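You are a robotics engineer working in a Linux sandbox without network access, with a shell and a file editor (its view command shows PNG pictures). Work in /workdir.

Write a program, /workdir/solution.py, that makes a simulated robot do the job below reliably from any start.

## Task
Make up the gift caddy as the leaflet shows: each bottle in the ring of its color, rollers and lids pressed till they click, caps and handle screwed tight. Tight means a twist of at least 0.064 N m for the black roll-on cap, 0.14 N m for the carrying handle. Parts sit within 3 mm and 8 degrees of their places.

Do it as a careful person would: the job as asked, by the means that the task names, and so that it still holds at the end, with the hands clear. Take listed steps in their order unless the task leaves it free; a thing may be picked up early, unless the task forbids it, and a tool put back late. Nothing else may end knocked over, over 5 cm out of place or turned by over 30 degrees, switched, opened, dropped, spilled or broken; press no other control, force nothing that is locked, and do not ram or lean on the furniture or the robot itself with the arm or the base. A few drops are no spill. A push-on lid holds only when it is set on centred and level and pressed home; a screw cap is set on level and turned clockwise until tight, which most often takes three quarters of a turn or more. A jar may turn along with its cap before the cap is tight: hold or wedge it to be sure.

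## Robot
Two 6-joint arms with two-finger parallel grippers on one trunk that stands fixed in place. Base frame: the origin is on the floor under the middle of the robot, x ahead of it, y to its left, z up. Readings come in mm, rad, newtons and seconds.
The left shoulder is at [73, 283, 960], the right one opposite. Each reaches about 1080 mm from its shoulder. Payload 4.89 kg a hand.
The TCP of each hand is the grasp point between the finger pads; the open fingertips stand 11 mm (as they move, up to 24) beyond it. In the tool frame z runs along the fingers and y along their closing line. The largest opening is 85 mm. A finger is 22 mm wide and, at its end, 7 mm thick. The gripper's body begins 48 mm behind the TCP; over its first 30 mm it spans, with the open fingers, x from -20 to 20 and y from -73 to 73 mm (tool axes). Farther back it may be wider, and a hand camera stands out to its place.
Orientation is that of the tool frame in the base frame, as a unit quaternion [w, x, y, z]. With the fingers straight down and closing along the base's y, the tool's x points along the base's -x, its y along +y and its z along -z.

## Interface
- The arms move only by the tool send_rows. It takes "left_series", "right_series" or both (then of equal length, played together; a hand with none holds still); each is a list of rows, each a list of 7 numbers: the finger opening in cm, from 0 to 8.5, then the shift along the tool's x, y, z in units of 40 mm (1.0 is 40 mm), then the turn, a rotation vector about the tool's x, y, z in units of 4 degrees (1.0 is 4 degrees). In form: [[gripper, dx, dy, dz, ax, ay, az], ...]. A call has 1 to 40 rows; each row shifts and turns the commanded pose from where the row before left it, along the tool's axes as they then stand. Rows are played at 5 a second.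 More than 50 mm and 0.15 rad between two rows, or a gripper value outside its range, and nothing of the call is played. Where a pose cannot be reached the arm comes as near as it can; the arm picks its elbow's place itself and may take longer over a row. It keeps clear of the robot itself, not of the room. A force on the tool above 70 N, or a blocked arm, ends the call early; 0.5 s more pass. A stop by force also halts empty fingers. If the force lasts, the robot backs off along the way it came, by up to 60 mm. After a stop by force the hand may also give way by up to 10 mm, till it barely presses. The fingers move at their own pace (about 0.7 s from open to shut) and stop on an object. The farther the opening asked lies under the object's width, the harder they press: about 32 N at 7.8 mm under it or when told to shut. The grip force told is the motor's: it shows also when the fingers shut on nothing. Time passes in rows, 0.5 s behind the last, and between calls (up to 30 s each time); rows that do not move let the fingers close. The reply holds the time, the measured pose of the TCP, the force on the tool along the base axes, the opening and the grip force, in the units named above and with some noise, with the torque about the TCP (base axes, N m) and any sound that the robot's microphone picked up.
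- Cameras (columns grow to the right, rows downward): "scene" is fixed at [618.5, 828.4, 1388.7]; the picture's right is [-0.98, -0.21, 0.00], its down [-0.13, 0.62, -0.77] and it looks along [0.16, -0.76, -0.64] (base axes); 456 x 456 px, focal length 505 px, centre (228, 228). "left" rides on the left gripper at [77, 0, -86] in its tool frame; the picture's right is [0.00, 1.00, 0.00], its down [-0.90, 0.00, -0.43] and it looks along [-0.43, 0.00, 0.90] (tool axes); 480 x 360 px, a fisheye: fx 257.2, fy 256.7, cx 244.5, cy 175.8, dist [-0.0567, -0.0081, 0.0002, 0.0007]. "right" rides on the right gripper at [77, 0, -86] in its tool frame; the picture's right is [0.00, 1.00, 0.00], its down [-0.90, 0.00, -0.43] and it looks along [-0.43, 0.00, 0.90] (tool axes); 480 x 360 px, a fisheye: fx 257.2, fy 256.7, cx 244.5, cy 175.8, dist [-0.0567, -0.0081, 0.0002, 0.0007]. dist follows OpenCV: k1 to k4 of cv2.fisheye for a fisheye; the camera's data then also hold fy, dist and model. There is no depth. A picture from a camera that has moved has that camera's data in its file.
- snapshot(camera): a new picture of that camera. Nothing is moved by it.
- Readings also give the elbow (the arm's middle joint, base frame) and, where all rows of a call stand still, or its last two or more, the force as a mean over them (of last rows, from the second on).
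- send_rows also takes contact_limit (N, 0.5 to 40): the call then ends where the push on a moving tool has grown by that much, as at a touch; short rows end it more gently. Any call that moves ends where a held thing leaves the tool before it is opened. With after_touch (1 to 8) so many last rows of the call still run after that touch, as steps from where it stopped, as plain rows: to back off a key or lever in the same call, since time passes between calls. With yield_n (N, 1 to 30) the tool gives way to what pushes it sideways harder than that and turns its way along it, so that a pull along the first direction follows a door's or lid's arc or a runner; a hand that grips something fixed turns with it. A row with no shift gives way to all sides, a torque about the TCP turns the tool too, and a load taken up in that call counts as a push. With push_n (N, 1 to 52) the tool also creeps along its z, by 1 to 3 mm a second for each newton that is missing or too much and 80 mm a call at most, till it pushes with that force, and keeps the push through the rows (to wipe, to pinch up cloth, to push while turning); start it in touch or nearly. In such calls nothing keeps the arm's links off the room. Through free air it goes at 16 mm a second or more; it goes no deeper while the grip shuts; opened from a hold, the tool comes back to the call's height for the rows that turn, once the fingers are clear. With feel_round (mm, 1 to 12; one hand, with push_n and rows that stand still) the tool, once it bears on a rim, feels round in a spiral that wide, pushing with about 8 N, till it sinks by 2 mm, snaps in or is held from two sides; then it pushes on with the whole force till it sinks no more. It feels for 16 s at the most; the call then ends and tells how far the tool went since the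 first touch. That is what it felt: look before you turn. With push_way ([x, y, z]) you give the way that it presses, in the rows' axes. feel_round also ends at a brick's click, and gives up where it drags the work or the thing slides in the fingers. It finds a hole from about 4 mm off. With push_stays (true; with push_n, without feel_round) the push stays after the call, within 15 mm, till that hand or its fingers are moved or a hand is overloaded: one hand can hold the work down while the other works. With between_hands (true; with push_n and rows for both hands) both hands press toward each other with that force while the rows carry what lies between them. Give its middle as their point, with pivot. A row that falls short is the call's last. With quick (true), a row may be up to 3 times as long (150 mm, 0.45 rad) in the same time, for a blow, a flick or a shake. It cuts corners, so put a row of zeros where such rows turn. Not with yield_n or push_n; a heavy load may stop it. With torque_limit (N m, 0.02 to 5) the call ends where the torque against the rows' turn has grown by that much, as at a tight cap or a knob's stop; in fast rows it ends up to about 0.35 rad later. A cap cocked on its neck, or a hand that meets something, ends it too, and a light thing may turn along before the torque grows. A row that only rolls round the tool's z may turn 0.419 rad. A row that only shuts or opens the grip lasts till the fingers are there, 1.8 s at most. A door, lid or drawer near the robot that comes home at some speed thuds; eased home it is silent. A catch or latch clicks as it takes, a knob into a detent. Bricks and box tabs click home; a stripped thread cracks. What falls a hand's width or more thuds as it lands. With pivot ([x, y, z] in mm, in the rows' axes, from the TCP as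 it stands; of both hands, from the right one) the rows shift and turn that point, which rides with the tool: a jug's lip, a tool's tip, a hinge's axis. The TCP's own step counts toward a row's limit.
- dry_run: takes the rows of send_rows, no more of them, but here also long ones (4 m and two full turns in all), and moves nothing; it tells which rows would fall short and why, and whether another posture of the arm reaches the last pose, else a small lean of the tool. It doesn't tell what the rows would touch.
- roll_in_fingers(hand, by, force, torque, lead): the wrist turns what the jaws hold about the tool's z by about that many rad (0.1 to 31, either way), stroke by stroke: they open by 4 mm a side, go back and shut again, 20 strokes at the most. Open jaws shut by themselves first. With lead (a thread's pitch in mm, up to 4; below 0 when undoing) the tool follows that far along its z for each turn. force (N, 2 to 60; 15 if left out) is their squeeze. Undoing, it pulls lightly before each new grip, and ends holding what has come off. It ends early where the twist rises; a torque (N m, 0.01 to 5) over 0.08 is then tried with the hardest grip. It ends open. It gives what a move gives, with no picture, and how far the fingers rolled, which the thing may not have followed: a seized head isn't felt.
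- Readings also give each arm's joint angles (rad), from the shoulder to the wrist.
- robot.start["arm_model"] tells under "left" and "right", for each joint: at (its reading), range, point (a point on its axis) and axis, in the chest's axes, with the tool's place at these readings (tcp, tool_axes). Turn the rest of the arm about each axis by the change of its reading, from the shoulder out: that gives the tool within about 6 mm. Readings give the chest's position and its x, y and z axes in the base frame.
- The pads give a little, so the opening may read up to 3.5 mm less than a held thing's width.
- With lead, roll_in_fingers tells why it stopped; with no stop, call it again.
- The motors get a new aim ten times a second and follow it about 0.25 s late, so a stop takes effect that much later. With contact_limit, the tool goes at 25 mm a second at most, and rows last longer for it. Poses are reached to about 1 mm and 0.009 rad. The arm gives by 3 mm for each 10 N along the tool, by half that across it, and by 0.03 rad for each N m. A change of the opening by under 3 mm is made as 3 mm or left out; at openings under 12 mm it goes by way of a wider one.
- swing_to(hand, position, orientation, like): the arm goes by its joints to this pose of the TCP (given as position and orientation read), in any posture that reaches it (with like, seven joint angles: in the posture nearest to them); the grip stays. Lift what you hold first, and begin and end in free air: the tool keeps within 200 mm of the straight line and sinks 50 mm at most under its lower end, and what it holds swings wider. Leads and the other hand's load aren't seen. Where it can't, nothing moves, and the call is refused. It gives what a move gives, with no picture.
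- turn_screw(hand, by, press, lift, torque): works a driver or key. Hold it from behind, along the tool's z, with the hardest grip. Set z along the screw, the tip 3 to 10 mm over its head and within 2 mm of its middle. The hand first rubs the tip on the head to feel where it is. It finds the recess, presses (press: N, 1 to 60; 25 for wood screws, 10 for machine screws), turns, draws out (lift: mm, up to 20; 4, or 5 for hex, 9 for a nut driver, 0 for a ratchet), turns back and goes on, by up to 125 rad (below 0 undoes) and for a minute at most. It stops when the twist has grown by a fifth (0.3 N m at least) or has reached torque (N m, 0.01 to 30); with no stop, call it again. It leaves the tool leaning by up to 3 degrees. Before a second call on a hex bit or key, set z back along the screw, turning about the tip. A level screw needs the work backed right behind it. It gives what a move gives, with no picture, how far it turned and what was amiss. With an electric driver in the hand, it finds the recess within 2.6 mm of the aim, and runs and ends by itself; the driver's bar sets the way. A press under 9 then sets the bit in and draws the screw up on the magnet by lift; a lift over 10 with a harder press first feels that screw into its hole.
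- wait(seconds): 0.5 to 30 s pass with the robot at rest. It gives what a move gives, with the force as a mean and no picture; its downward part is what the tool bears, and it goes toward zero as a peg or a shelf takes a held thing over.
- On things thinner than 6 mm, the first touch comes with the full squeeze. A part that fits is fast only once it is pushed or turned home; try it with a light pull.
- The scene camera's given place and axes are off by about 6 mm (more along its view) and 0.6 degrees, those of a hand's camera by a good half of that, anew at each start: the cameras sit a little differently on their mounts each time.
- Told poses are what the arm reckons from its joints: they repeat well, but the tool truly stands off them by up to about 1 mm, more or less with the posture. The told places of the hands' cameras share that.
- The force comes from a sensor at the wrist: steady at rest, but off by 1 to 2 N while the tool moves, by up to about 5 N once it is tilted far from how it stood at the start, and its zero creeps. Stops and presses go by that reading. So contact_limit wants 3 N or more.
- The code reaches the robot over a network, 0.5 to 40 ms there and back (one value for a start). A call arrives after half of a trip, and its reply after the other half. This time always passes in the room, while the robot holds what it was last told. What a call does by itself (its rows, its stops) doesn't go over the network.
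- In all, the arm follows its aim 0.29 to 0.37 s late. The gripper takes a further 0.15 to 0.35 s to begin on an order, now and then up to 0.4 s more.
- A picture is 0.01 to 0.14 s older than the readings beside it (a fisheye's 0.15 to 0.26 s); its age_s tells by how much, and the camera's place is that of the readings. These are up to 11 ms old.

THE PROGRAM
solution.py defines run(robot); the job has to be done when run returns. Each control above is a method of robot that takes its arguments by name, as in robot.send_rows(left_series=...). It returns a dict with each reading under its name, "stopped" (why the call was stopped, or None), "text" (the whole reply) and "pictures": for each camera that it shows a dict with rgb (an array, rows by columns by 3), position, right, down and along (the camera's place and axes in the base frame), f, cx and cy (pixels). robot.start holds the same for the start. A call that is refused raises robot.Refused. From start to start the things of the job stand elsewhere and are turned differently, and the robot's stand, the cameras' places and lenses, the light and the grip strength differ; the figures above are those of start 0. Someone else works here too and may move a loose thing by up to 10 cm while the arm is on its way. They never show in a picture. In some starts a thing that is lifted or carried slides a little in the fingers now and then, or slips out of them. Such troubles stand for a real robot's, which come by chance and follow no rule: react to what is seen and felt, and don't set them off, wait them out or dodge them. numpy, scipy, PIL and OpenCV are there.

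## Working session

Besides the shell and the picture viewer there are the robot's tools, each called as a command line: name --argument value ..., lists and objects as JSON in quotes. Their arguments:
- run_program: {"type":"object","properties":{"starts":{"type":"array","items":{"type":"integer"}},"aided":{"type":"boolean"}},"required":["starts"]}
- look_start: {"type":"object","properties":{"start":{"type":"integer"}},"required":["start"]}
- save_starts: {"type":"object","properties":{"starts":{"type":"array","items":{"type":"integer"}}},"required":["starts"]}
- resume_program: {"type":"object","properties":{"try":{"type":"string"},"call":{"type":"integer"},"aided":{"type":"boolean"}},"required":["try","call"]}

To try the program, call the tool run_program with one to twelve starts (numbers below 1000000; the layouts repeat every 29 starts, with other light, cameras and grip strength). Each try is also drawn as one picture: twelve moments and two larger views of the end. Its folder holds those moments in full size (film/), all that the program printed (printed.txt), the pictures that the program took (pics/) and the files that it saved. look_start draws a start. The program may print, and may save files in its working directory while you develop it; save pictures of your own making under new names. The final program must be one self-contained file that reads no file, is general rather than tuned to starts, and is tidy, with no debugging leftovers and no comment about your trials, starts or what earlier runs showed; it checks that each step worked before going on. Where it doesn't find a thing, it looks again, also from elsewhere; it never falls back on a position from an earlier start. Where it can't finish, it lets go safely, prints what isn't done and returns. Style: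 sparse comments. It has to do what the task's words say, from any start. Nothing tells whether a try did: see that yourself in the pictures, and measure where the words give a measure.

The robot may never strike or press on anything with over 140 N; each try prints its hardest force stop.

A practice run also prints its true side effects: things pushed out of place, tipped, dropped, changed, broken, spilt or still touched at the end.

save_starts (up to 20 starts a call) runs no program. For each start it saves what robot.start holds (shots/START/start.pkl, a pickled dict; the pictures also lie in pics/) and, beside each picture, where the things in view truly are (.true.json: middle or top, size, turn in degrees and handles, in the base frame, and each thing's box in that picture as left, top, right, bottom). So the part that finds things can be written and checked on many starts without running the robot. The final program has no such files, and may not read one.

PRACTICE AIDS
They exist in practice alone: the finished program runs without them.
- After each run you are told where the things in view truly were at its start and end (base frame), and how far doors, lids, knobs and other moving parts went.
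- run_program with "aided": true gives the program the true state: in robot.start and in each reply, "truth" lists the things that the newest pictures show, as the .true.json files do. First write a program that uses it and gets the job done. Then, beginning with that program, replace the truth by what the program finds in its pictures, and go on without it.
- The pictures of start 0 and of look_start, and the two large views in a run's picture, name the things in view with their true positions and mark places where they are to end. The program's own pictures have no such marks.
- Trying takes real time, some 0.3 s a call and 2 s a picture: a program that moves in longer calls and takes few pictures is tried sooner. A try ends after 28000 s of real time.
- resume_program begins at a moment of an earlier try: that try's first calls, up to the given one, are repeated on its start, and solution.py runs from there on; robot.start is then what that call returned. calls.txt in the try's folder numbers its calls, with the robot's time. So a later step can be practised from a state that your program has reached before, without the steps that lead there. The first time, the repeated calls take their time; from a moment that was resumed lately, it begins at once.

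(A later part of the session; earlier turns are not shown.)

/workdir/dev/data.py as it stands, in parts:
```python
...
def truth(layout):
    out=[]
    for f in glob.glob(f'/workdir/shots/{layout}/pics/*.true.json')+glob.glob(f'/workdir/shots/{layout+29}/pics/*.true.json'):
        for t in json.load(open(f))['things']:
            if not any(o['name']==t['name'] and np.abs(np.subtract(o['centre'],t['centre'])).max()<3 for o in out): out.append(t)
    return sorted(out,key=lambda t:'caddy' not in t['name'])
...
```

```bash
cd /workdir; cat src/c_vision.py
```

```text
# ---------------------------------------------------------------- seeing

PIXEL = 1 / 257


def convolve(x, weights, bias):
    if len(weights) == x.shape[2]:
        return x @ weights + bias
    rows, columns, _ = x.shape
    x = np.pad(x, ((1, 1), (1, 1), (0, 0)))
    x = np.concatenate([x[i:i + rows, j:j + columns] for i in range(3) for j in range(3)], 2)
    return (x.reshape(rows * columns, -1) @ weights + bias).reshape(rows, columns, -1)


def segment(rgb, net):
    """A small U-Net: for each channel, the share of each 2 x 2 pixels that shows it, from 0 to 255."""
    layers = iter(net)

    def layer(x):
        return convolve(x, *next(layers))

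    def refine(x):
        x = np.maximum(x, 0)
        return x + np.maximum(layer(x), 0)

    rows, columns, _ = rgb.shape
    x = np.pad(rgb, ((0, -rows % 32), (0, -columns % 32), (0, 0))).astype(np.float32) / 64 - 2
    levels = []
    for _ in range(5):
        x = refine(layer(np.concatenate([x[i::2, j::2] for i in (0, 1) for j in (0, 1)], 2)))
        levels.append(x)
    for skipped in levels[-2::-1]:
        x = refine(skipped + layer(x).repeat(2, 0).repeat(2, 1))
    shares = 255 / (1 + np.exp(-np.clip(layer(x)[:rows // 2, :columns // 2], -20, 20)))
    return {name: np.rint(shares[..., i]).astype(np.uint8) for i, name in enumerate(CHANNELS)}


class View:
    """A picture of a hand's camera. The mount is that camera's shift and turn from its told place."""

    def __init__(self, picture, mount, maps):
        self.mount, self.maps = mount, maps
        axes = np.column_stack([picture[name] for name in ("right", "down", "along")])
        self.told = np.array(picture["position"], float), Rotation.from_matrix(axes).as_matrix()
        self.focal, self.centre = np.array([picture["f"], picture["fy"]]), np.array([picture["cx"], picture["cy"]])
        self.bend = np.r_[picture["dist"][::-1], 1]
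        self.remount()
        if maps:
            maps["colour"] = self.either(COLOURS)
            maps["cover"] = self.either(PARTS + ("robot",))

    def either(self, channels):
        return np.minimum(sum(self.maps[name].astype(int) for name in channels), 255).astype(np.uint8)

    def remount(self):
        p, R = self.told
        self.eye, self.axes = p + R @ self.mount[:3], R @ turn(self.mount[3:])

    def pixels(self, points):
        seen = (points - self.eye) @ self.axes
        off = np.hypot(seen[..., 0], seen[..., 1]) + 1e-9
        angle = np.minimum(np.arctan2(off, seen[..., 2]), 1.6)
        return seen[..., :2] * (angle * np.polyval(self.bend, angle ** 2) / off)[..., None] * self.focal + self.centre

    def rays(self, pixels):
        flat = (np.asarray(pixels, float) - self.centre) / self.focal
        angle = off = norm(flat)[..., None] + 1e-9
        for _ in range(8):
            angle = off / np.polyval(self.bend, np.minimum(angle, 1.5) ** 2)
        return np.concatenate([flat * np.sin(angle) / off, np.cos(angle)], -1) @ self.axes.T

    def read(self, points, *channels):
        """The channels' shares at these points. What lies off the picture counts as covered."""
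        at = (self.pixels(points) / 2 - 0.25).astype(np.float32).reshape(-1, points.shape[-2], 2)
        return [cv2.remap(self.maps[name], at, None, cv2.INTER_LINEAR, borderValue=255 * (name == "cover"))
                .reshape(points.shape[:-1]) / 255 for name in channels]


def shows(patch, p, R, eye):
    """Whether the patch, at one or many poses, faces the eye well enough."""
    sight = unit(eye - p - R @ patch.inner.mean(0))
    return patch.facing * dot(sight, R[..., 2]) > 0.25 * abs(patch.facing) - 1e-9


def outline(thing, patch, eye):
    """Points on the patch's outline as the eye sees it, with the outward normals there."""
    hulls = []
    for piece in patch.pieces:
        corners = thing.at(piece) - eye
        seen = corners @ upright(unit(corners.mean(0)))
        if seen[:, 2].min() > 5:
            order = cv2.convexHull((seen[:, :2] / seen[:, 2:]).astype(np.float32), returnPoints=False)[:, 0]
            corners = corners[np.r_[order, order[0]]]
            hulls.append((corners, unit(np.cross(corners[1:], corners[:-1]))))
    points, normals = [np.zeros((0, 3))], [np.zeros((0, 3))]
    for corners, sides in hulls:
        run = np.r_[0, np.cumsum(norm(np.diff(unit(corners), axis=0)))]
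        count = int(np.clip(run[-1] / PIXEL / 3, 10, 80))
        at = np.interp((np.arange(count) + 0.5) / count * run[-1], run, np.arange(len(run)))
        side = at.astype(int)
        spots = corners[side] + (at - side)[:, None] * (corners[side + 1] - corners[side])
        free = spots[:, 2] + eye[2] > thing.hidden_below
        for _, others in hulls:
            if others is not sides:
                free &= ((spots + 0.5 * sides[side]) @ others.T).max(1) > 0
        points.append(spots[free] + eye)
        normals.append(sides[side][free])
    return np.vstack(points), np.vstack(normals)


Edges = namedtuple("Edges", "points normals miss pixel found hidden")


def edges(thing, view, reach):
    """For each outline point, how many pixels farther out the picture's edge lies."""
    steps, rows = np.arange(-reach - 2, reach + 3), []
    for part in SHAPES[thing.kind]:
        points, normals = outline(thing, part, view.eye) if shows(part, thing.p, thing.R, view.eye) else ((), ())
        if not len(points):
            continue
        pixel = norm(points - view.eye) * PIXEL
        lines = points[:, None] + (normals * pixel[:, None])[:, None] * steps[:, None]
        share, cover, own = view.read(lines, part.channel, "cover", SHAPES[thing.kind][0].channel)
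        if thing.kind in PARTS:
            cover = cover - own
        elif thing.kind == "pad":
            cover = cover - view.read(lines, "robot")[0]
        falls = (share[:, 1:-2] >= 0.5) & (share[:, 2:-1] < 0.5)
        i, j = np.arange(len(points)), 1 + np.where(falls, abs(steps[1:-2] + 0.5), np.inf).argmin(1)
        found = falls.any(1)
        miss = steps[j] + (share[i, j] - 0.5) / np.maximum(share[i, j] - share[i, j + 1], 0.01)
        hidden = np.where(found, cover[i, j + 2], cover[:, reach + 2]) > 0.5
        rows.append((points, normals, np.where(found, miss, reach), pixel, found, hidden))
    return Edges(*map(np.concatenate, zip(*rows))) if rows else None


def slack(shift, tilt, spin=None):
    """How firmly a pose is known: its spread in mm and rad, as weights."""
    spread = np.r_[np.broadcast_to(shift, 3), tilt, tilt, tilt if spin is None else spin]
    return np.diag(spread ** -2.0)


LOOSE = slack(30, 1.0)
ON_TABLE = slack((50, 50, 0.7), 1e-4, 1.0)
FIXED = slack(1e-3, 1e-5)
MOUNT = slack((4, 4, 7), 0.008)


def adjust(priors, pairs, reaches, mounts=()):
    """Moves things, and the mounts given, till the outlines of the (thing, view) pairs lie on the edges.

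    The priors tell for each thing how firmly it is held to its present pose.
    """
    slot = {id(item): np.arange(6) + 6 * i for i, item in enumerate([*priors, *mounts])}
    first = {thing: (thing.middle, thing.R) for thing in priors}
    for reach in reaches:
        size = 6 * len(slot)
        normal, pull = np.zeros((size, size)), np.zeros(size)
        held = [(thing, weights, np.r_[first[thing][0] - thing.middle, turn_of(first[thing][1] @ thing.R.T)])
                for thing, weights in priors.items()] + [(mount, MOUNT, -mount) for mount in mounts]
        for item, weights, back in held:
            normal[np.ix_(slot[id(item)], slot[id(item)])] += weights
            pull[slot[id(item)]] += weights @ back
        for thing, view in pairs:
            seen = edges(thing, view, reach)
            if seen is None:
                continue
            weight = seen.found * np.where(seen.hidden, 0.15, 1) / (1 + (seen.miss / (0.4 * reach)) ** 2) ** 2
            index, slopes = slot[id(thing)], [seen.normals, np.cross(seen.points - thing.middle, seen.normals)]
            if id(view.mount) in slot:
                index = np.r_[index, slot[id(view.mount)]]
                slopes += [-seen.normals @ view.axes, np.cross(seen.normals, seen.points - view.eye) @ view.axes]
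            slopes = np.hstack(slopes) / seen.pixel[:, None]
            normal[np.ix_(index, index)] += slopes.T * weight @ slopes
            pull[index] += slopes.T * weight @ seen.miss
        step = np.linalg.solve(normal, pull)
        for thing in priors:
            change, middle = step[slot[id(thing)]], thing.middle
            thing.R = turn(change[3:]) @ thing.R
            thing.p = thing.p + middle + change[:3] - thing.middle
        for mount in mounts:
            mount += step[slot[id(mount)]]
        for _, view in pairs if mounts else ():
            view.remount()


def fit(thing, views, prior=LOOSE, reaches=(8, 6, 4, 3, 2, 2)):
    adjust({thing: prior}, [(thing, view) for view in views], reaches)
    return thing


def support(thing, view):
    """How many uncovered outline points lie on an edge, and how many there are."""
    seen = edges(thing, view, 3)
    if seen is None:
        return 0.0, 0.0
    good = seen.found / (1 + (seen.miss / 1.5) ** 4)
    return (good * ~seen.hidden).sum(), (~seen.hidden).sum()


def agreement(thing, views):
    good, count = np.sum([support(thing, view) for view in views], 0)
    return good / (count + 6)


def likeness(kind, p, R, views):
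    """A quick score of many poses, by what shows at points inside the thing."""
    total = np.zeros(len(p))
    for part in SHAPES[kind]:
        points = p[:, None] + part.inner @ np.swapaxes(R, 1, 2)
        for view in views:
            share, cover, own = view.read(points, part.channel, "cover", SHAPES[kind][0].channel)
            cover = np.maximum(cover - own * (kind in PARTS), 0)
            total += (2 * share + np.minimum(cover, 1 - share) - 1).mean(1) * shows(part, p, R, view.eye) * (
                1 if part is SHAPES[kind][0] else 0.3)
    return total


def blobs(view, channel, known):
    """The rays through the patches of a channel that the known things do not explain."""
    mask = (view.maps[channel] > 127).astype(np.uint8)
    for thing in known:
        for piece in SHAPES[thing.kind][0].pieces:
            hull = cv2.convexHull(np.rint(view.pixels(thing.at(piece)) / 2).astype(np.int32))
            cv2.fillConvexPoly(mask, hull, 0)
            cv2.polylines(mask, [hull], True, 0, 2)
    _, _, boxes, centres = cv2.connectedComponentsWithStats(mask)
    return [(box[4], view.rays(centre * 2 + 0.5)) for box, centre in zip(boxes[1:], centres[1:]) if box[4] > 10]


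AXES = np.array([upright(heading(yaw) * np.sin(tilt) + UP * np.cos(tilt))
                 for tilt, count in ((0, 1), (20, 6), (62, 12), (90, 24), (125, 8), (180, 1))
                 for tilt in [rad(tilt)] for yaw in np.arange(count) * 2 * np.pi / count])


def flipped(thing):
    return thing.moved(thing.at([0, 0, LENGTH[thing.kind]]), upright(-thing.axis))


def facing(point, views, most=6):
    """The nearest views in which nothing of the robot hides the point."""
    point = np.asarray(point, float)[None]
    clear = [view for view in views if view.read(point, "cover", "robot")[1][0] < 0.5
             and dot(unit(point[0] - view.eye), view.axes[:, 2]) > 0.6
             and (abs(view.pixels(point[0]) - view.centre) < view.centre).all()]
    return sorted(clear, key=lambda view: norm(view.eye - point[0]))[:most]


def merit(thing, views):
    return agreement(thing, views) + likeness(thing.kind, thing.p[None], thing.R[None], views)[0] / len(views) / 2


def part_near(kind, middles, views):
    """The pose that best explains the views among those round the given middles."""
    middles = np.asarray(middles)
    for spread in (RADIUS[kind] / 2 + LENGTH[kind] / 8, 0):
        R = np.tile(AXES, (len(middles), 1, 1))
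        p = middles.repeat(len(AXES), 0) - R[..., 2] * LENGTH[kind] / 2
        score = likeness(kind, p, R, views)
        best = score.argmax()
        steps = np.array(list(itertools.product((-1, 0, 1), (-1, 0, 1), [0])))
        middles = p[best] + R[best, :, 2] * LENGTH[kind] / 2 + steps * spread
    tries = []
    for i in np.argsort(-score):
        if len(tries) < 3 and all(abs(dot(R[i, :, 2], other.axis)) < 0.85 for other in tries):
            tries.append(Thing(kind, p[i], R[i]))
    best = max((fit(thing, views, reaches=(10, 7, 5, 3)) for thing in tries), key=lambda thing: merit(thing, views))
    return max((fit(thing, views) for thing in (best, flipped(best))), key=lambda thing: merit(thing, views))


def overlap(thing, other):
    if thing.kind != other.kind:
        return False
    return norm(thing.middle - other.middle) < max(RADIUS[thing.kind] * 1.2, LENGTH[thing.kind] / 4)


def find_parts(kind, views, known=(), wanted=lambda point: True):
    """All parts of a kind that at least two views agree on, with their merits."""
    found, tried = {}, []
    while True:
        leads = []
        for view in views:
            for area, ray in blobs(view, kind, [*known, *found]):
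                line = view.eye + ray * ((TABLE + np.arange(8, 40 + LENGTH[kind], 7) - view.eye[2]) / ray[2])[:, None]
                if ray[2] < -0.3 and wanted(line[2]) and all(norm(line - point).min() > 8 for point in tried):
                    leads.append((area * min(norm(line[2] - view.eye), 300) ** 2, line))
        if not leads or len(tried) > 40:
            return found
        line = max(leads, key=lambda lead: lead[0])[1]
        tried.append(line[2])
        near = facing(line[2], views)
        if len(near) < 2:
            continue
        thing = part_near(kind, line, near)
        witnesses = sum(good > 0.5 * count > 3 for good, count in (support(thing, view) for view in near))
        if witnesses > 1 and thing.middle[2] > TABLE and not any(overlap(thing, other) for other in [*known, *found]):
            found[thing] = merit(thing, near)


def colour_votes(points, views):
    return sum(np.mean(view.read(points, *COLOURS), 1) for view in views)


def find_flat(kind, views, within):
    """A thing that stands flat on the table, searched for over a box of x and y."""
    spacing, count = 30, 24
    (x0, x1), (y0, y1) = within
    places = np.array(list(itertools.product(np.arange(x0, x1, spacing), np.arange(y0, y1, spacing), [TABLE])))
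    turns = turn(UP * (np.arange(count) * 2 * np.pi / count)[:, None])
    own = SHAPES[kind][0]
    corners = np.vstack(own.pieces)
    probes = np.vstack([corners * [0.8, 0.8, 1], corners * [0.8, 0, 1], corners * [0, 0.8, 1], own.inner])
    score = sum(view.read(places[:, None] + probes * [0.6, 0.6, 1], own.channel)[0].mean(1) for view in views)
    places = places[np.argsort(-score)[:25]]
    p, R = places.repeat(count, 0), np.tile(turns, (len(places), 1, 1))
    score = sum(view.read(p[:, None] + probes @ np.swapaxes(R, 1, 2), own.channel)[0].mean(1) for view in views)
    first = fit(Thing(kind, p[score.argmax()], R[score.argmax()]), views, ON_TABLE, (30, 20, 14, 10))
    tries = [fit(first.moved(first.p, first.R @ quarter), views, ON_TABLE, (20, 14, 10, 6, 4, 3))
             for quarter in turns[::count // 4]]
    return max(tries, key=lambda thing: merit(thing, views))
```

```bash
cd /workdir/dev; cat lib.py data.py label.py boot.py mk0.py
```

```text
import glob as _g
for _f in sorted(_g.glob('/workdir/src/[a-y]_*.py')): exec(compile(open(_f).read(),_f,'exec'),globals())
import sys,pickle,glob,json,os,numpy as np,cv2
sys.path[:0]=['/workdir','/workdir/src','/workdir/dev']
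from PIL import Image
def rundir(s): return glob.glob(f'/workdir/runs/01[567]_start{s}')[0]
def load_run(d):
    L=pickle.load(open(d+'/log.pkl','rb')); fs=sorted(glob.glob(d+'/pics/*.png')); fs=[f for f in fs if not os.path.basename(f).startswith('000_')]
    assert len(fs)==len(L['log']),(len(fs),len(L['log']))
    for e,f in zip(L['log'],fs):
        assert e['hand'] in os.path.basename(f); e['file']=f; e['rgb']=np.array(Image.open(f).convert('RGB'))
    return L
def truth(layout):
    out=[]
    for f in glob.glob(f'/workdir/shots/{layout}/pics/*.true.json')+glob.glob(f'/workdir/shots/{layout+29}/pics/*.true.json'):
        for t in json.load(open(f))['things']:
            if not any(o['name']==t['name'] and np.abs(np.subtract(o['centre'],t['centre'])).max()<3 for o in out): out.append(t)
    return sorted(out,key=lambda t:'caddy' not in t['name'])
def load_start(s):
    D=load_run(rundir(s)); D['truth']=D['truth'] or truth(s%29); return D
def cal_cam(e,x):
    from cam import Cam; from a_geom import turn
    c=Cam(e);k=4+(0 if e['hand']=='left' else 6); c.p=c.p+c.R@x[k:k+3];c.R=c.R@turn(x[k+3:k+6]/200); return c
from data import *
from lib import *
from scipy.spatial import ConvexHull
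CH={n:i for i,n in enumerate(CHANNELS)}; NC=len(CHANNELS); IGN=1<<30
def bits(*n): return sum(1<<CH[k] for k in n)
_rays={}
def cam_rays(v):
    k=(tuple(v.focal),tuple(v.centre))
    if k not in _rays:
        uv=np.stack(np.meshgrid(np.arange(480),np.arange(360)),-1); _rays[k]=(v.rays(uv)@v.axes).astype(np.float32)
    return _rays[k]@v.axes.T.astype(np.float32)
_pl={}
def planes(P,cache=True):
    k=P.tobytes()
    if k not in _pl or not cache:
        if np.ptp(P[:,2])<1e-6: P=np.vstack([P,P-[0,0,.01]])
        e=np.unique(np.round(ConvexHull(P).equations,6),axis=0).astype(np.float32)
        if not cache: return e
        _pl[k]=e
    return _pl[k]
class Canvas:
    def __init__(s,v): s.v=v; s.D=cam_rays(v); s.z=np.full((360,480),1e5,np.float32); s.c=np.zeros((360,480),np.int32)
    def cast(s,P,p,R,cache=True):
        W=P@R.T+p; v=s.v
        if np.ptp(W,axis=0).max()>60 and len(W)<40: W=(W[:,None,None]+(W[None,:,None]-W[:,None,None])*np.linspace(0,1,9)[:,None]).reshape(-1,3)
        if (unit(W-v.eye)@v.axes[:,2]).max()<.3 and norm(W-v.eye).min()>np.ptp(W,axis=0).max(): return None
        uv=v.pixels(W); lo=np.clip(np.floor(uv.min(0))-6,0,[480,360]).astype(int); hi=np.clip(np.ceil(uv.max(0))+7,0,[480,360]).astype(int)
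        if (hi<=lo).any(): return None
        roi=np.s_[lo[1]:hi[1],lo[0]:hi[0]]; E=planes(P,cache); n=(E[:,:3]@R.T).astype(np.float32); d=(E[:,3]+n@(v.eye-p)).astype(np.float32)
        a=s.D[roi]@n.T; a[abs(a)<1e-9]=1e-9; t=-d/a
        t0=np.where(a<0,t,-1e9).max(-1); t1=np.where(a>0,t,1e9).min(-1)
        return roi,np.where((t0<=t1)&(t0>0),t0,np.inf)
    def draw(s,P,p,R,code,bias=0,cache=True):
        r=s.cast(P,p,R,cache)
        if r is None: return
        roi,t=r; t=t-bias; m=t<s.z[roi]; s.z[roi][m]=t[m]; s.c[roi][m]=code
    def thing(s,t):
        S=SHAPES[t.kind]; base=bits(S[0].channel)
        for k,pt in enumerate(S):
            for i,P in enumerate(pt.pieces):
                ch=pt.channel
                if ch=='colour': ch=t.colour if t.kind=='bottle' else COLOURS[i]
                code=base|bits(ch)
                if t.kind=='caddy' and k>1: code|=bits('face')
                if t.kind=='caddy' and k==3 and i<4: code|=bits(COLOURS[i])
                if pt.facing and np.ptp(P[:,2])<1e-6 and pt.facing*dot(s.v.eye-t.at(P.mean(0)),t.axis)<=0: continue
                s.draw(P,t.p,t.R,code,.05*k)
def prism(circles,x):
    a=np.arange(10)*np.pi/5; return np.array([(sx*x,y+r*np.cos(b),z+r*np.sin(b)) for y,z,r in circles for b in (a if r else [0]) for sx in(-1,1)])
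def gripper(w):
    h,t=w/2,fingertip(w); sw=0.58-np.arcsin((h-5.7)/57.5); kn=(30.6+32.5*np.cos(sw),-83.3+32.5*np.sin(sw))
    f=[prism([(h,t,0),(h+7.5,t,0),(h,t-37.5,0),(h+7.5,t-37.5,0)],11),prism([(h+7,t-7,3),(h+8,t-44,6.5),(h+9,t-28,5)],7),
       prism([(h+7.5,t-44.5,6),(h+25.5,t-51,6)],7),prism([(h+25.5,t-51,6.5),(*kn,6.5)],13),prism([(h+7.5,t-44.5,6.5),(13.2,-77.3,6.5)],19),prism([(*kn,6),(30.6,-83.3,7)],8)]
    return f+[P*[1,-1,1] for P in f]+[prism([(-12,-54,0),(12,-54,0),(-22,-62,0),(22,-62,0),(-38,-90,0),(38,-90,0)],20),prism([(-20,-80,0),(20,-80,0),(-30,-140,0),(30,-140,0)],30)]
def pose_of(st,h): return np.array(st[h+'_position']),Rotation.from_quat(st[h+'_orientation'],scalar_first=True).as_matrix()
ARMS={h:Arm(pickle.load(open('/workdir/shots/0/start.pkl','rb')),h) for h in HANDS}
def render(e,v,things,table,width=None):
    """Bit codes for each pixel; IGN marks unknown pixels."""
    C=Canvas(v); rgb=e['rgb']; h=e['hand']; st=e['state']
    D=C.D; t=(TABLE-v.eye[2])/np.minimum(D[...,2],-1e-6); X=v.eye+D*t[...,None].astype(np.float32)
    on=(X[...,0]>table[0])&(X[...,0]<table[0]+TSIZE[0])&(X[...,1]>table[1])&(X[...,1]<table[1]+TSIZE[1])
    f=cv2.blur(rgb,(3,3)).astype(np.float32)+4
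    teal=(f[...,1]>1.17*f[...,0])&(X[...,0]>table[0]+230)&(X[...,1]<table[1]+260)
    teal=cv2.morphologyEx(teal.astype(np.uint8),cv2.MORPH_CLOSE,np.ones((7,7)))>0
    C.z[on]=t[on]; C.c[on&~teal]=bits('table')
    for th in things: C.thing(th)
    scene=C.c.copy(); p,R=pose_of(st,h); w=width or min(max(st[h+'_gripper_width'],0),85.3)
    G=Canvas.__new__(Canvas); G.v,G.D,G.z,G.c=v,D,np.full_like(C.z,1e5),np.zeros_like(C.c)
    for P in gripper(w): G.draw(P,p,R,bits('robot'),cache=False)
    for pad in pads(p,R,w):
        if dot(v.eye-pad.p,pad.axis)>0: G.draw(SHAPES['pad'][0].pieces[0],pad.p,pad.R,bits('robot','face'),.1)
    g=(G.c>0); front=G.z<C.z; u=g.astype(np.uint8); K=lambda n:cv2.getStructuringElement(cv2.MORPH_ELLIPSE,(n,n))
    near=C.z<norm(p-v.eye)+25
    band=(cv2.dilate(u,K(21))>0)&~(cv2.erode(u,K(11))>0)&~near
    tipzone=norm(unit(D)-unit(p+R@[0,w/2+3,fingertip(w)-12]-v.eye))<.2; tipzone|=norm(unit(D)-unit(p+R@[0,-w/2-3,fingertip(w)-12]-v.eye))<.2
    lum=f.mean(2); darkness=np.median(lum[g]) if g.any() else 40
    bg=np.percentile(lum[(scene==bits('table'))&~g],50) if ((scene==bits('table'))&~g).sum()>500 else 150
    dark=lum<darkness+.28*(bg-darkness)
    out=np.where(g&front,G.c,scene)
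    clear=((scene&bits('table','board'))>0)|(scene==0)&on
    gd=cv2.dilate(u,K(21))>0
    padcore=(G.z<1e4)&tipzone
    out[band&clear&dark&~g&~tipzone]=bits('robot'); m=band&clear&~dark&g&~padcore; out[m]=scene[m]
    out[band&~clear&~(padcore|tipzone&~g)]|=IGN
    uv=np.stack(np.meshgrid(np.arange(480),np.arange(360)),-1); black=(norm(uv-v.centre)>250)&(cv2.blur(rgb,(3,3)).max(2)<22)|(norm(uv-v.centre)>263)
    out[black]=bits('robot'); out[(cv2.dilate(black.astype(np.uint8),K(7))>0)&~black]|=IGN
    o=OTHER[h]; po,Ro=pose_of(st,o); wo=int(np.clip(st[o+'_gripper_width'],0,85)); A=ARMS[o]
    B=np.vstack([carry(hand_balls(wo),po,Ro),A.balls(np.delete(st[o+'_joint angles'],2)),ARMS[h].balls(np.delete(st[h+'_joint angles'],2))])
    Ds=D[::4,::4]; c=B[:,:3]-v.eye; al=Ds@c.T.astype(np.float32); hit=((dot(c,c)-al*al<(B[:,3]+9)**2)&(al>0)&(al<C.z[::4,::4,None]+B[:,3]+10)).any(-1)
    if hit.any():
        hit=(cv2.resize(cv2.dilate(hit.astype(np.uint8),K(3)),(480,360),interpolation=cv2.INTER_NEAREST)>0)&~(g&front)&~near
        G.z[:]=1e5; G.c[:]=0
        for P in gripper(wo): G.draw(P,po,Ro,bits('robot'),cache=False)
        sure=(cv2.erode((G.c>0).astype(np.uint8),K(5))>0)&(G.z<C.z)&hit|hit&dark&clear&(lum<darkness*1.4)&~black&(scene>0)
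        out[hit]|=IGN; out[sure]=bits('robot')
    return out
TSIZE=(758,1210)
PAL=dict(bottle=(255,0,0),roller=(0,255,255),cap=(255,0,255),pot=(0,0,255),lid=(0,255,0),dipper=(255,255,0),handle=(255,128,0),robot=(0,160,0),caddy=(0,255,128),stand=(128,0,255),board=(0,128,255),leaflet=(255,0,128),table=(255,255,255),face=(0,0,0),hollow=(255,255,255))
def overlay(rgb,code,k=2,skip=()):
    im=cv2.resize(rgb,None,fx=k,fy=k,interpolation=cv2.INTER_CUBIC); c=cv2.resize(code,None,fx=k,fy=k,interpolation=cv2.INTER_NEAREST)
    m=(c&IGN)>0; im[m]=im[m]*.7+np.array([0,0,70])
    for n in CHANNELS[::-1]:
        if n in skip: continue
        cs,_=cv2.findContours(((c>>CH[n])&1).astype(np.uint8),cv2.RETR_LIST,cv2.CHAIN_APPROX_NONE); cv2.drawContours(im,cs,-1,PAL.get(n,(90,90,255)),1)
    return im
def pack(name,items):
    """items: (rgb, code, channels to ignore, weight). Bit 29 in a code: table unknown there."""
    A=np.zeros((len(items),360,480,4),np.uint8); meta=[]
    for i,(rgb,code,off,wt) in enumerate(items):
        code=np.where(code&IGN,IGN,code); u,inv=np.unique(code,return_inverse=True); A[i,...,:3]=rgb; A[i,...,3]=inv.reshape(code.shape)
        u=np.r_[u,np.full(256-len(u),IGN)]; y=((u[:,None]>>np.arange(NC))&1).astype(np.uint8); w=np.ones_like(y)*((u&IGN)==0)[:,None]
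        w[:,[CH[k] for k in off]]=0; w[(u>>29)&1>0,CH['table']]=0; sp=[]
        for k,rep in zip(PARTS+('caddy','hollow'),(1,2,1,1,1,2,3,1,.3)):
            if k in off: continue
            n,_,stt,cen=cv2.connectedComponentsWithStats(((code>>CH[k])&1).astype(np.uint8))
            for j in range(1,n):
                if stt[j,4]>60: sp+=[cen[j]]*int(np.random.rand()+rep*min(3,np.sqrt(stt[j,4]/300)))
        meta.append(dict(y=y,wt=w.astype(np.uint8),spots=np.array(sp),w=wt*(.3+min(len(sp),12)/12)))
    os.makedirs(os.path.dirname(name),exist_ok=True); np.save(name+'.npy',A); pickle.dump(meta,open(name+'.pkl','wb'))
from label import *
from cam import Cam,load
X0=pickle.load(open('/workdir/dev/cal0.pkl','rb'))
HAND={64:([(799,132),(863,187),(773,224)],(913,69),(861,133)),65:([(1046,201),(1215,192),(1085,254)],(1208,102),(1138,60)),66:([(1411,212),(1478,222),(1553,164)],(1542,117),(1574,54)),
68:([(380,485),(431,486),(485,470)],(542,386),(466,355)),70:([(1142,339),(1081,507),(1208,505)],(1189,383),(1246,336)),71:([(1433,488),(1483,488),(1452,541)],(1536,411),(1455,405)),
73:([(461,772),(552,772),(483,830)],(579,702),(555,626)),75:([(1133,780),(1194,799),(1075,817)],(1143,670),(1208,725)),77:([(105,929),(147,1023),(43,1078)],(112,975),(193,993)),
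78:([(414,1089),(462,1105),(580,1051)],(512,901),(461,967)),81:([(1466,915),(1392,1083),(1537,1079)],(1451,949),(1538,958)),84:([(795,1291),(795,1342),(857,1337)],(883,1208),(827,1262)),
85:([(1080,1349),(1199,1358),(1093,1406)],None,None),67:([(81,492),(184,492),(138,546)],None,None)}
KIND={'bottle':'bottle','roller':'roller','cap':'cap','pot':'pot','dipper':'dipper'}
def offset(T):
    d=[t for t in T if 'dipper' in t['name']][0]; return d,np.array([50.*(d['centre'][0]>925),np.round((d['centre'][1]+225)/50)*50])
def scene0(s,D,flip=1):
    x=X0[s]; T=D['truth']; d,off=offset(T); out=[Thing('caddy',[x[0],x[1],x[3]-24.8],turn(UP*x[2]/100))]
    Rb=turn(UP*rad(d['yaw']+90)); pb=np.r_[d['centre'][:2],740]-Rb@[85,50,0]; board=Thing('pot board',pb,Rb)
    out+=[board,Thing('bottle board',[808+off[0],275+off[1],740],np.eye(3))]
    if s==84: out.append(Thing('leaflet',[995,-59,740],np.eye(3)))
    for t in T[1:]:
        k=t['name'].split()[-1]; y=rad(t['yaw']); tl=rad(t['tilt']); a=np.array([np.sin(y),-np.cos(y),0])*np.sin(tl)*flip+UP*np.cos(tl)
        if k=='pot': a=UP if t['tilt']<5 else a
        c=np.array(t['centre'],float)+[0,0,.5*(k in('cap','pot','dipper') and t['tilt']==0)]
        out.append(Thing(k,c-a*LENGTH[k]/2,upright(a),{'lavender':'lavender','tea':'green','rose':'rose','citrus':'citrus'}.get(t['name'].split()[0])))
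    if s in HAND:
        e=[e for e in D['log'] if e['hand']=='right'][4]; c0=Cam(e); c1=cal_cam(e,x); k=s-62; o=np.array([k%5*334,k//5*287])
        def at(px,z): u=(np.array(px)-o)*1.5; return c1.hit(c0.proj([820+215-u[1],-330+250-u[0],752]),z)
        def outside(P): return (abs(board.local(P))[:2]-[118,114]).max()
        lids,kn,tp=HAND[s]
        for px in lids:
            g=outside(at(px,757)); z=762 if g<0 else 752 if g>23 else 758; out.append(Thing('lid',at(px,z)-UP*12,np.eye(3)))
        if kn:
            a=at(kn,765 if outside(at(kn,760))<5 else 755); b=at(tp,757 if outside(at(tp,755))<0 else 750); ax=unit(a-b); out.append(Thing('handle',a-ax*124,upright(ax)))
        else: out.append(Thing('handle',board.at([85,-50,20]),np.eye(3)))
    return out,(593+off[0],-643+off[1])
def views0(s,D):
    x=X0[s]; M={'left':np.r_[x[4:7],x[7:10]/200],'right':np.r_[x[10:13],x[13:16]/200]}
    return M,[View(e,M[e['hand']],None) for e in D['log']]
if __name__=='__main__':
    from show import grid
    import time
    s=int(sys.argv[1]); D=load_start(s); M,V=views0(s,D); th,tb=scene0(s,D); ims=[]
    for i in map(int,sys.argv[2:]):
        t=time.time(); ims.append(Image.fromarray(overlay(D['log'][i]['rgb'],render(D['log'][i],V[i],th,tb)))); print(time.time()-t)
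    grid(ims,2).save('/workdir/v/a.png')
from boot import *
for s in range(58+int(sys.argv[1]),86,2):
    if s==62: continue
    D=load_start(s); M,V=views0(s,D); a,tb=scene0(s,D); b,_=scene0(s,D,-1); items=[]
    for e,v in zip(D['log'],V):
        c=render(e,v,a,tb); c2=render(e,v,b,tb); c[c!=c2]|=IGN
        if s!=84:
            C=Canvas(v); C.draw(np.array(block(200,330,0,330),float),np.array([tb[0]+560,tb[1]+643,740]),np.eye(3),1<<29); c|=C.c
        items.append((e['rgb'],c,(() if s in HAND else ('lid','handle','face'))+(() if s==84 else ('leaflet',)),(3 if s==84 else 1 if s in HAND else .5)))
    pack(f'/workdir/ds/a/{s}',items)
```

```bash
cd /workdir/dev; cat train.py fitall.py; tail -5 t1.log; ps aux | grep python | head
```

```text
import os; os.environ['OPENBLAS_NUM_THREADS']='1'
import sys,time,pickle,glob,numpy as np,cv2
cv2.setNumThreads(1)
from concurrent.futures import ThreadPoolExecutor
f32=np.float32; NC=19; W=(24,32,40,40,32); CROP=160; IGN=1<<30
def init(rng):
    def L(k,i,o,g=1.): return [(rng.standard_normal((k*k*i,o))*g*np.sqrt(2/(k*k*i))).astype(f32),np.zeros(o,f32)]
    P=[];c=3
    for n,w in enumerate(W): P+=[L(3 if n==0 else 1,4*c,w,.8),L(3,w,w,.4)]; c=w
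    for w in W[-2::-1]: P+=[L(1,c,w,.4),L(3,w,w,.4)]; c=w
    P.append(L(1,c,NC,.2)); P[-1][1][:]=-3; return P
def cols(x):
    n,h,w,c=x.shape; p=np.zeros((n*(h+2)*(w+2)+2*(w+2)+2,c),f32); p[:n*(h+2)*(w+2)].reshape(n,h+2,w+2,c)[:,1:-1,1:-1]=x
    return np.ascontiguousarray(np.lib.stride_tricks.as_strided(p,(len(p)-2,3*c),p.strides))
def conv3(x,Wt):
    n,h,w,c=x.shape; X=cols(x); m=n*(h+2)*(w+2); Wt=Wt.reshape(3,3*c,-1); y=X[:m]@Wt[0]; y+=X[w+2:m+w+2]@Wt[1]; y+=X[2*(w+2):]@Wt[2]
    return y.reshape(n,h+2,w+2,-1)[:,:h,:w],X
class Tape:
    def __init__(s,P): s.P=P; s.i=0; s.st=[]; s.G=[None]*len(P)
    def layer(s,x):
        Wt,b=s.P[s.i]; s.i+=1
        if len(Wt)==x.shape[-1]: s.st.append(x); return (x.reshape(-1,len(Wt))@Wt+b).reshape(*x.shape[:3],-1)
        y,X=conv3(x,Wt); s.st.append(X); return y+b
    def back(s,g,need=True):
        s.i-=1; Wt,b=s.P[s.i]; X=s.st.pop(); n,h,w,o=g.shape; g2=g.reshape(-1,o); gb=np.ones(len(g2),f32)@g2
        if X.ndim==4: s.G[s.i]=[X.reshape(-1,len(Wt)).T@g2,gb]; return (g2@Wt.T).reshape(n,h,w,-1)
        gp=np.zeros((n,h+2,w+2,o),f32); gp[:,:h,:w]=g; gp=gp.reshape(-1,o); m=len(gp)
        s.G[s.i]=[np.vstack([X[k*(w+2):k*(w+2)+m].T@gp for k in range(3)]),gb]
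        if need: return conv3(g,np.ascontiguousarray(Wt.reshape(3,3,-1,o)[::-1,::-1].transpose(0,1,3,2)))[0]
    def refine(s,x):
        x=np.maximum(x,0); y=np.maximum(s.layer(x),0); s.st.append((x>0,y>0)); return x+y
    def rback(s,g):
        a,b=s.st.pop(); return (g+s.back(g*b))*a
def s2d(x): n,h,w,c=x.shape; return x.reshape(n,h//2,2,w//2,2,c).transpose(0,1,3,2,4,5).reshape(n,h//2,w//2,4*c)
def d2s(x): n,h,w,c=x.shape; return x.reshape(n,h,w,2,2,c//4).transpose(0,1,3,2,4,5).reshape(n,2*h,2*w,c//4)
CW=np.array([3,8,4,2,2,4,4,.4,1,2,.5,.5,.4,2,4,2,2,2,2],f32)
def grads(P,x,y,w):
    T=Tape(P); lv=[]
    for _ in W: x=T.refine(T.layer(s2d(x))); lv.append(x)
    for sk in lv[-2::-1]:
        u=T.layer(x); n,h,ww,c=u.shape; x=T.refine((sk.reshape(n,h,2,ww,2,c)+u[:,:,None,:,None]).reshape(sk.shape))
    z=T.layer(x); p=1/(1+np.exp(-np.clip(z,-20,20))); e=p-y; g=e*w; loss=(g*e).reshape(-1,NC).sum(0); g*=CW/(g.size/NC)
    g=T.back(g); sk=[]
    for _ in W[1:]:
        g=T.rback(g); sk.append(g); g=T.back(g[:,::2,::2]+g[:,1::2,::2]+g[:,::2,1::2]+g[:,1::2,1::2])
    for k in range(len(W)-1,-1,-1):
        g=T.back(T.rback(g),k>0)
        if k: g=d2s(g)+sk[k-1]
    return T.G,loss,(y*w).reshape(-1,NC).sum(0)
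class Data:
    def __init__(s,dirs):
        s.items=[]; s.w=[]
        for d in dirs:
            d,_,wt=d.partition(':')
            for f in sorted(glob.glob(d+'/*.pkl')):
                meta=pickle.load(open(f,'rb')); s.items+=[(f[:-4]+'.npy',i,m) for i,m in enumerate(meta)]; s.w+=[float(wt or 1)*m.get('w',1) for m in meta]
        s.cum=np.cumsum(s.w)/sum(s.w); print(len(s.items),'pictures',flush=True)
    def sample(s,rng):
        f,i,m=s.items[np.searchsorted(s.cum,rng.random())]; a=np.array(np.load(f,mmap_mode='r')[i])
        sp=m['spots']
        c=sp[rng.integers(len(sp))]+rng.uniform(-55,55,2) if len(sp) and rng.random()<.8 else rng.uniform([40,40],[440,320])
        k=np.exp(rng.uniform(-.2,.3)); an=rng.normal(0,.15) if rng.random()<.7 else rng.uniform(-3.2,3.2); fl=rng.choice([-1,1])
        A=np.array([[np.cos(an)*fl,-np.sin(an)],[np.sin(an)*fl,np.cos(an)]])/k; c=np.clip(c,[55,55],[425,305]); M=np.c_[A,c-A@[CROP/2,CROP/2]]
        x=cv2.warpAffine(np.ascontiguousarray(a[...,:3]),M,(CROP,CROP),flags=cv2.WARP_INVERSE_MAP|(cv2.INTER_CUBIC if rng.random()<.7 else cv2.INTER_LINEAR),borderValue=(0,0,0)).astype(f32)/255
        code=cv2.warpAffine(np.ascontiguousarray(a[...,3]),M,(CROP,CROP),flags=cv2.WARP_INVERSE_MAP|cv2.INTER_NEAREST,borderValue=255)
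        if rng.random()<.3: x=cv2.GaussianBlur(x,(0,0),rng.uniform(.4,1.))
        g=x.mean(2,keepdims=True); x=np.clip(g+(x-g)*f32(rng.uniform(.8,1.2)),0,1)**f32(np.exp(rng.normal(0,.12)))
        x=x*(np.exp(rng.normal(0,.04,3)+rng.normal(0,.16))).astype(f32)+rng.standard_normal(x.shape,f32)*f32(rng.uniform(0,.015))
        Y=m['y'];Wt=m['wt']; q=[code[a::2,b::2] for a in(0,1) for b in(0,1)]
        y=Y[q[0]]+Y[q[1]]+Y[q[2]]+Y[q[3]]; w=np.minimum(Wt[q[0]],Wt[q[3]])
        return np.clip(x,0,1)*f32(255/64)-2,y*f32(.25),w.astype(f32)
def ns(G):
    X=G/(np.linalg.norm(G)+1e-12); t=X.shape[0]>X.shape[1]; X=X.T if t else X
    for _ in range(5): A=X@X.T; X=3.4445*X+(-4.775*A+2.0315*A@A)@X
    return X.T if t else X
if __name__=='__main__':
    out,secs,lr,start=sys.argv[1],float(sys.argv[2]),float(sys.argv[3]),sys.argv[4]; D=Data(sys.argv[5:]); seed=int(time.time())
    P=init(np.random.default_rng(0)) if start=='-' else pickle.load(open(start,'rb')); rngs=[np.random.default_rng([seed,k]) for k in range(2)]
    M=[[np.zeros_like(a) for a in l] for l in P]; V=[[np.zeros_like(a) for a in l] for l in P]; pool=ThreadPoolExecutor(2); t0=time.time(); it=0; acc=np.zeros((2,NC)); nxt=0
    def work(k):
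        tot=None
        for _ in range(3):
            r=grads(P,*map(np.stack,zip(*[D.sample(rngs[k]) for _ in range(2)])))
            tot=r if tot is None else ([[a+b for a,b in zip(u,v)] for u,v in zip(tot[0],r[0])],tot[1]+r[1],tot[2]+r[2])
        return tot
    while (f:=(time.time()-t0)/secs)<1:
        R=list(pool.map(work,(0,1))); it+=1; a=lr*min(it/40,1,(1-f)*1.5+.01)
        G=[[u+v for u,v in zip(x,y)] for x,y in zip(R[0][0],R[1][0])]; nrm=np.sqrt(sum((g**2).sum() for l in G for g in l)); avg=nrm if it==1 else .98*avg+.02*min(nrm,2*avg); sc=f32(min(1,1.5*avg/nrm))
        for i,l in enumerate(P):
            for j in(0,1):
                g=G[i][j]*sc; M[i][j]+=.08*(g-M[i][j])
                if j==0 and i<len(P)-1: l[0]*=f32(1-a*.03); l[0]-=f32(a)*ns(.92*M[i][0]+.08*g).astype(f32)
                else: V[i][j]+=.01*(g*g-V[i][j]); l[j]-=f32(a*.3)*M[i][j]/(np.sqrt(V[i][j]/(1-.99**it))+1e-9)
        acc+=np.array([R[0][1]+R[1][1],R[0][2]+R[1][2]])
        if f>nxt: nxt+=.1; print(it,'%.2f'%f,' '.join('%.0f'%v for v in 1000*acc[0]/(acc[1]+1)),flush=True); acc[:]=0; pickle.dump(P,open(out,'wb'))
    print(it,' '.join('%.0f'%v for v in 1000*acc[0]/(acc[1]+1))); pickle.dump(P,open(out,'wb'))
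from boot import *
import time
COUNT=dict(bottle=4,roller=4,cap=4,pot=3,lid=3,dipper=1,handle=1)
def calibrate(caddy,V,E,M,use_pads=True,reaches=(10,7,5,3,2,2)):
    pairs=[(caddy,v) for v in V if norm(v.eye-caddy.p)<400]; pri={caddy:ON_TABLE}
    for h in HANDS if use_pads else ():
        for v,e in [(v,e) for v,e in zip(V,E) if e['hand']==h and e['state'][h+'_gripper_width']>84][:2]:
            for pad in pads(*pose_of(e['state'],h),85.2): pri[pad]=FIXED; pairs.append((pad,v))
    adjust(pri,pairs,reaches,list(M.values()))
def fit_start(s,net):
    D=load_start(s); E=D['log']; M={h:np.zeros(6) for h in HANDS}; V=[View(e,M[e['hand']],segment(e['rgb'],net)) for e in E]
    t0=time.time(); caddy=find_flat('caddy',facing([790,0,765],V,6),((620,1000),(-250,250))); calibrate(caddy,V,E,M)
    _,tb=scene0(s,D); out=[caddy]
    for k,y in(('bottle board',275),('pot board',-275)):
        vs=facing([810,y,750],V,6); out.append(fit(find_flat(k,vs,((650,1000),(y-200,y+200))),facing([810,y,750],V,12),ON_TABLE))
    lf=[fit(Thing('leaflet',[tb[0]+405,tb[1]+643+dy,740],np.eye(3)),V,slack((50,50,.01),1e-4,.3),(30,25,20,14,10,6,4)) for dy in(-60,0,60)]
    out.append(max(lf,key=lambda t:agreement(t,V))); t1=time.time(); merits={}
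    for k in PARTS:
        f=find_parts(k,V); best=sorted(f,key=f.get,reverse=True); merits[k]=[round(f[t],2) for t in best]
        for t in best[:COUNT[k]]:
            vs=facing(t.middle,V,12); t=max((fit(u,vs) for u in(t,flipped(t))),key=lambda u:merit(u,vs)); out.append(t)
            if k=='bottle': t.colour=COLOURS[colour_votes(t.at(SHAPES[k][1].inner),vs).argmax()]
    return D,M,V,out,tb,merits,(t1-t0,time.time()-t1)
def compare(D,out):
    txt=[]
    for t in D['truth']:
        k=t['name'].split()[-1].replace('block','caddy'); c=[o for o in out if o.kind==k]
        if not c: txt.append(f'no {k}'); continue
        o=min(c,key=lambda o:norm(o.middle-t['centre'])); e=o.middle-t['centre']+[0,0,12*(k=='caddy')]; tl=np.degrees(np.arccos(o.axis[2]))
        if norm(e)>2.2 or abs(tl-t['tilt'])>7: txt.append(f"{k} {t['centre']} e{np.round(e,1)} tilt {tl:.0f}/{t['tilt']}")
        if k=='bottle' and o.colour!={'tea':'green'}.get(t['name'].split()[0],t['name'].split()[0]): txt.append('colour '+t['name'])
    return txt
def dump(out): return [(t.kind,t.p,t.R,t.colour) for t in out]
if __name__=='__main__':
    net=pickle.load(open(sys.argv[1],'rb')); os.makedirs('fits',exist_ok=True)
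    for s in map(int,sys.argv[2:]):
        D,M,V,out,tb,merits,tm=fit_start(s,net); x=X0[s]
        print(s,'t%.0f/%.0f'%tm,'dM',np.round(np.r_[M['left'][:3]-x[4:7],M['right'][:3]-x[10:13]],1),'leaf',np.round(out[3].p[:2]-tb),round(np.degrees(turn_of(out[3].R)[2])),
          {k:(min(m[:COUNT[k]],default=0).__float__(),[float(v) for v in m[COUNT[k]:]] or len(m)-COUNT[k]) for k,m in merits.items() if len(m)!=COUNT[k] or min(m)<.9},compare(D,out),flush=True)
        pickle.dump(dict(M=M,things=dump(out),table=tb),open(f'fits/{s}.pkl','wb'))
4932 0.50 137 188 254 91 95 351 292 121 18 192 61 308 76 62 49 127 72 135 131
5808 0.60 124 185 228 87 94 315 294 110 16 186 60 273 72 61 47 112 69 116 118
6832 0.70 122 177 213 79 86 291 270 108 14 176 55 256 67 55 44 105 61 108 103
7898 0.80 114 171 196 75 82 280 254 99 13 171 53 210 62 50 43 95 59 101 101
8860 0.90 109 162 182 74 79 249 254 91 12 160 49 203 59 48 41 82 57 88 93
agent     3757  0.0  0.0   4320  2620 ?        S    16:21   0:00 grep python
```

```bash
cd /workdir/dev; cat cal0.py | head -60; cat ../show.py; python - <<'E'
from data import *
for t in truth(3): print(t)
E
```

```text
from data import *
from cam import *
from a_geom import turn
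from scipy.optimize import least_squares
from scipy.ndimage import map_coordinates,gaussian_filter1d
F=np.array([[-84,46],[-28,46],[28,46],[84,46],[0,0],[92,-3],[-72,-46],[0,-46],[72,-46]],float); RAD=[13.6]*4+[4.3,5.7]+[22.6]*3
def world(c,F): a=c[2];return np.c_[c[0]+F[:,0]*np.cos(a)-F[:,1]*np.sin(a),c[1]+F[:,0]*np.sin(a)+F[:,1]*np.cos(a),np.full(len(F),c[3])]
out={}
for s in range(58,86):
    D=load_start(s); t=D['truth'][0]; L=[d for d in D['log'] if d['tag']=='caddy' or True]
    x=np.r_[t['centre'][:2],np.radians(t['yaw'])*100,764.8,np.zeros(12)]; x0=x.copy()
    def cams(x):
        o=[]
        for d in L:
            c=Cam(d);k=4+(0 if d['hand']=='left' else 6); c.p=c.p+c.R@x[k:k+3];c.R=c.R@turn(x[k+3:k+6]/200);o.append(c)
        return o
    for rnd in range(2):
        obs=[]
        for i,cam in enumerate(cams(x)):
            g=np.log(cam.rgb.astype(float).mean(2)+20)
            for j,P in enumerate(world([x[0],x[1],x[2]/100,x[3]],F)):
                if j==5 or (rnd==0 and j==4) or np.linalg.norm(P-cam.p)>380: continue
                P=P.copy();ok=True
                for it,w in enumerate((7,4,2.5,1.5) if rnd==0 else (2,1.5)):
                    a=np.arange(48)/48*2*np.pi; n=np.c_[np.cos(a),np.sin(a),0*a]; r=np.arange(max(RAD[j]-w-1,.5),RAD[j]+w+1,.1)
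                    uv=cam.proj(P+n[:,None]*r[None,:,None])
                    if uv[...,0].min()<3 or uv[...,0].max()>476 or uv[...,1].min()<3 or uv[...,1].max()>350: ok=False;break
                    v=gaussian_filter1d(map_coordinates(g,[uv[...,1],uv[...,0]],order=1),4,axis=1,order=1); k=v[:,8:-8].argmax(1)+8; rr=r[k]
                    A=np.c_[n[:,:2],np.ones(48)];W=np.ones(48)
                    for _ in range(8): q=np.linalg.lstsq(A*W[:,None],rr*W,rcond=None)[0]; e=rr-A@q; W=1/np.sqrt(1+(e/.3)**2)
                    P[:2]+=q[:2]
                if ok and np.percentile(abs(e),85)<.45 and abs(q[2]-RAD[j])<1: obs.append((i,j,cam.proj(P)))
        def res(x):
            C=cams(x);W=world([x[0],x[1],x[2]/100,x[3]],F)
            return np.r_[np.concatenate([C[i].proj(W[j])-uv for i,j,uv in obs]),x[4:16]*.1,(x[3]-764.8)*1.0]
        r=least_squares(res,x,loss='soft_l1',f_scale=.5); x=r.x
    print(s,len(obs),np.round(x[:4]-x0[:4],1),np.round(x[4:16],1),'rms %.2f'%np.sqrt(np.mean(r.fun[:2*len(obs)]**2)),flush=True); out[s]=x
pickle.dump(out,open('/workdir/dev/cal0.pkl','wb'))
import sys
from PIL import Image
def up(p,s=2,box=None):
    im=Image.open(p).convert('RGB')
    if box: im=im.crop(box)
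    return im.resize((int(im.width*s),int(im.height*s)),Image.LANCZOS)
def grid(ims,n):
    w=max(i.width for i in ims);h=max(i.height for i in ims)
    r=(len(ims)+n-1)//n
    o=Image.new('RGB',(w*n,h*r))
    for k,i in enumerate(ims): o.paste(i,((k%n)*w,(k//n)*h))
    return o
{'name': 'caddy block', 'centre': [775.0, 54.0, 752.0], 'size': [230.0, 156.0, 25.0], 'yaw': 39.0, 'tilt': 0, 'foot_top_z': [740.0, 765.0], 'box': [170, 157, 307, 252]}
{'name': 'lavender roll-on bottle', 'centre': [944.0, 276.0, 777.0], 'size': [26.0, 26.0, 74.0], 'yaw': 127.0, 'tilt': 0, 'foot_top_z': [740.0, 814.0], 'box': [106, 247, 124, 281]}
{'name': 'tea tree roll-on bottle', 'centre': [841.0, 457.0, 777.0], 'size': [26.0, 26.0, 74.0], 'yaw': 149.0, 'tilt': 0, 'foot_top_z': [740.0, 814.0], 'box': [121, 350, 141, 384]}
{'name': 'rose roll-on bottle', 'centre': [979.0, 300.0, 753.0], 'size': [26.0, 26.0, 74.0], 'yaw': 87.0, 'tilt': 90, 'foot_top_z': [735.0, 771.0], 'box': [73, 267, 115, 289]}
{'name': 'citrus roll-on bottle', 'centre': [886.0, 353.0, 787.0], 'size': [26.0, 26.0, 74.0], 'yaw': -90.0, 'tilt': 0, 'foot_top_z': [750.0, 824.0], 'box': [119, 287, 138, 319]}
{'name': 'honey balm pot', 'centre': [804.0, -156.0, 767.0], 'size': [44.0, 44.0, 35.0], 'yaw': -87.0, 'tilt': 0, 'foot_top_z': [750.0, 785.0], 'box': [240, 114, 261, 139]}
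{'name': 'honey balm pot', 'centre': [808.0, -231.0, 767.0], 'size': [44.0, 44.0, 35.0], 'yaw': -87.0, 'tilt': 0, 'foot_top_z': [750.0, 785.0], 'box': [248, 93, 267, 117]}
{'name': 'honey balm pot', 'centre': [743.0, -377.0, 757.0], 'size': [44.0, 44.0, 35.0], 'yaw': -157.0, 'tilt': 0, 'foot_top_z': [740.0, 775.0], 'box': [289, 63, 308, 86]}
{'name': 'small honey dipper', 'centre': [885.0, -177.0, 794.0], 'size': [22.0, 22.0, 89.0], 'yaw': -87.0, 'tilt': 0, 'foot_top_z': [750.0, 839.0], 'box': [212, 86, 223, 111]}
{'name': 'ball roller', 'centre': [765.0, 312.0, 758.0], 'size': [16.0, 16.0, 22.0], 'yaw': -70.0, 'tilt': 90, 'foot_top_z': [749.0, 767.0], 'box': [197, 304, 210, 314]}
{'name': 'black roll-on cap', 'centre': [704.0, 465.0, 755.0], 'size': [26.0, 26.0, 31.0], 'yaw': 68.0, 'tilt': 0, 'foot_top_z': [740.0, 771.0], 'box': [203, 388, 220, 411]}
{'name': 'ball roller', 'centre': [727.0, 317.0, 758.0], 'size': [16.0, 16.0, 22.0], 'yaw': -106.0, 'tilt': 90, 'foot_top_z': [749.0, 767.0], 'box': [218, 311, 231, 323]}
{'name': 'black roll-on cap', 'centre': [834.0, 354.0, 765.0], 'size': [26.0, 26.0, 31.0], 'yaw': -44.0, 'tilt': 0, 'foot_top_z': [750.0, 781.0], 'box': [149, 307, 166, 329]}
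{'name': 'ball roller', 'centre': [765.0, 401.0, 758.0], 'size': [16.0, 16.0, 22.0], 'yaw': -73.0, 'tilt': 90, 'foot_top_z': [749.0, 767.0], 'box': [181, 349, 194, 359]}
{'name': 'black roll-on cap', 'centre': [841.0, 297.0, 765.0], 'size': [26.0, 26.0, 31.0], 'yaw': -27.0, 'tilt': 0, 'foot_top_z': [750.0, 781.0], 'box': [157, 279, 173, 301]}
{'name': 'ball roller', 'centre': [733.0, 241.0, 765.0], 'size': [16.0, 16.0, 22.0], 'yaw': -90.0, 'tilt': 0, 'foot_top_z': [754.0, 776.0], 'box': [228, 273, 237, 283]}
```

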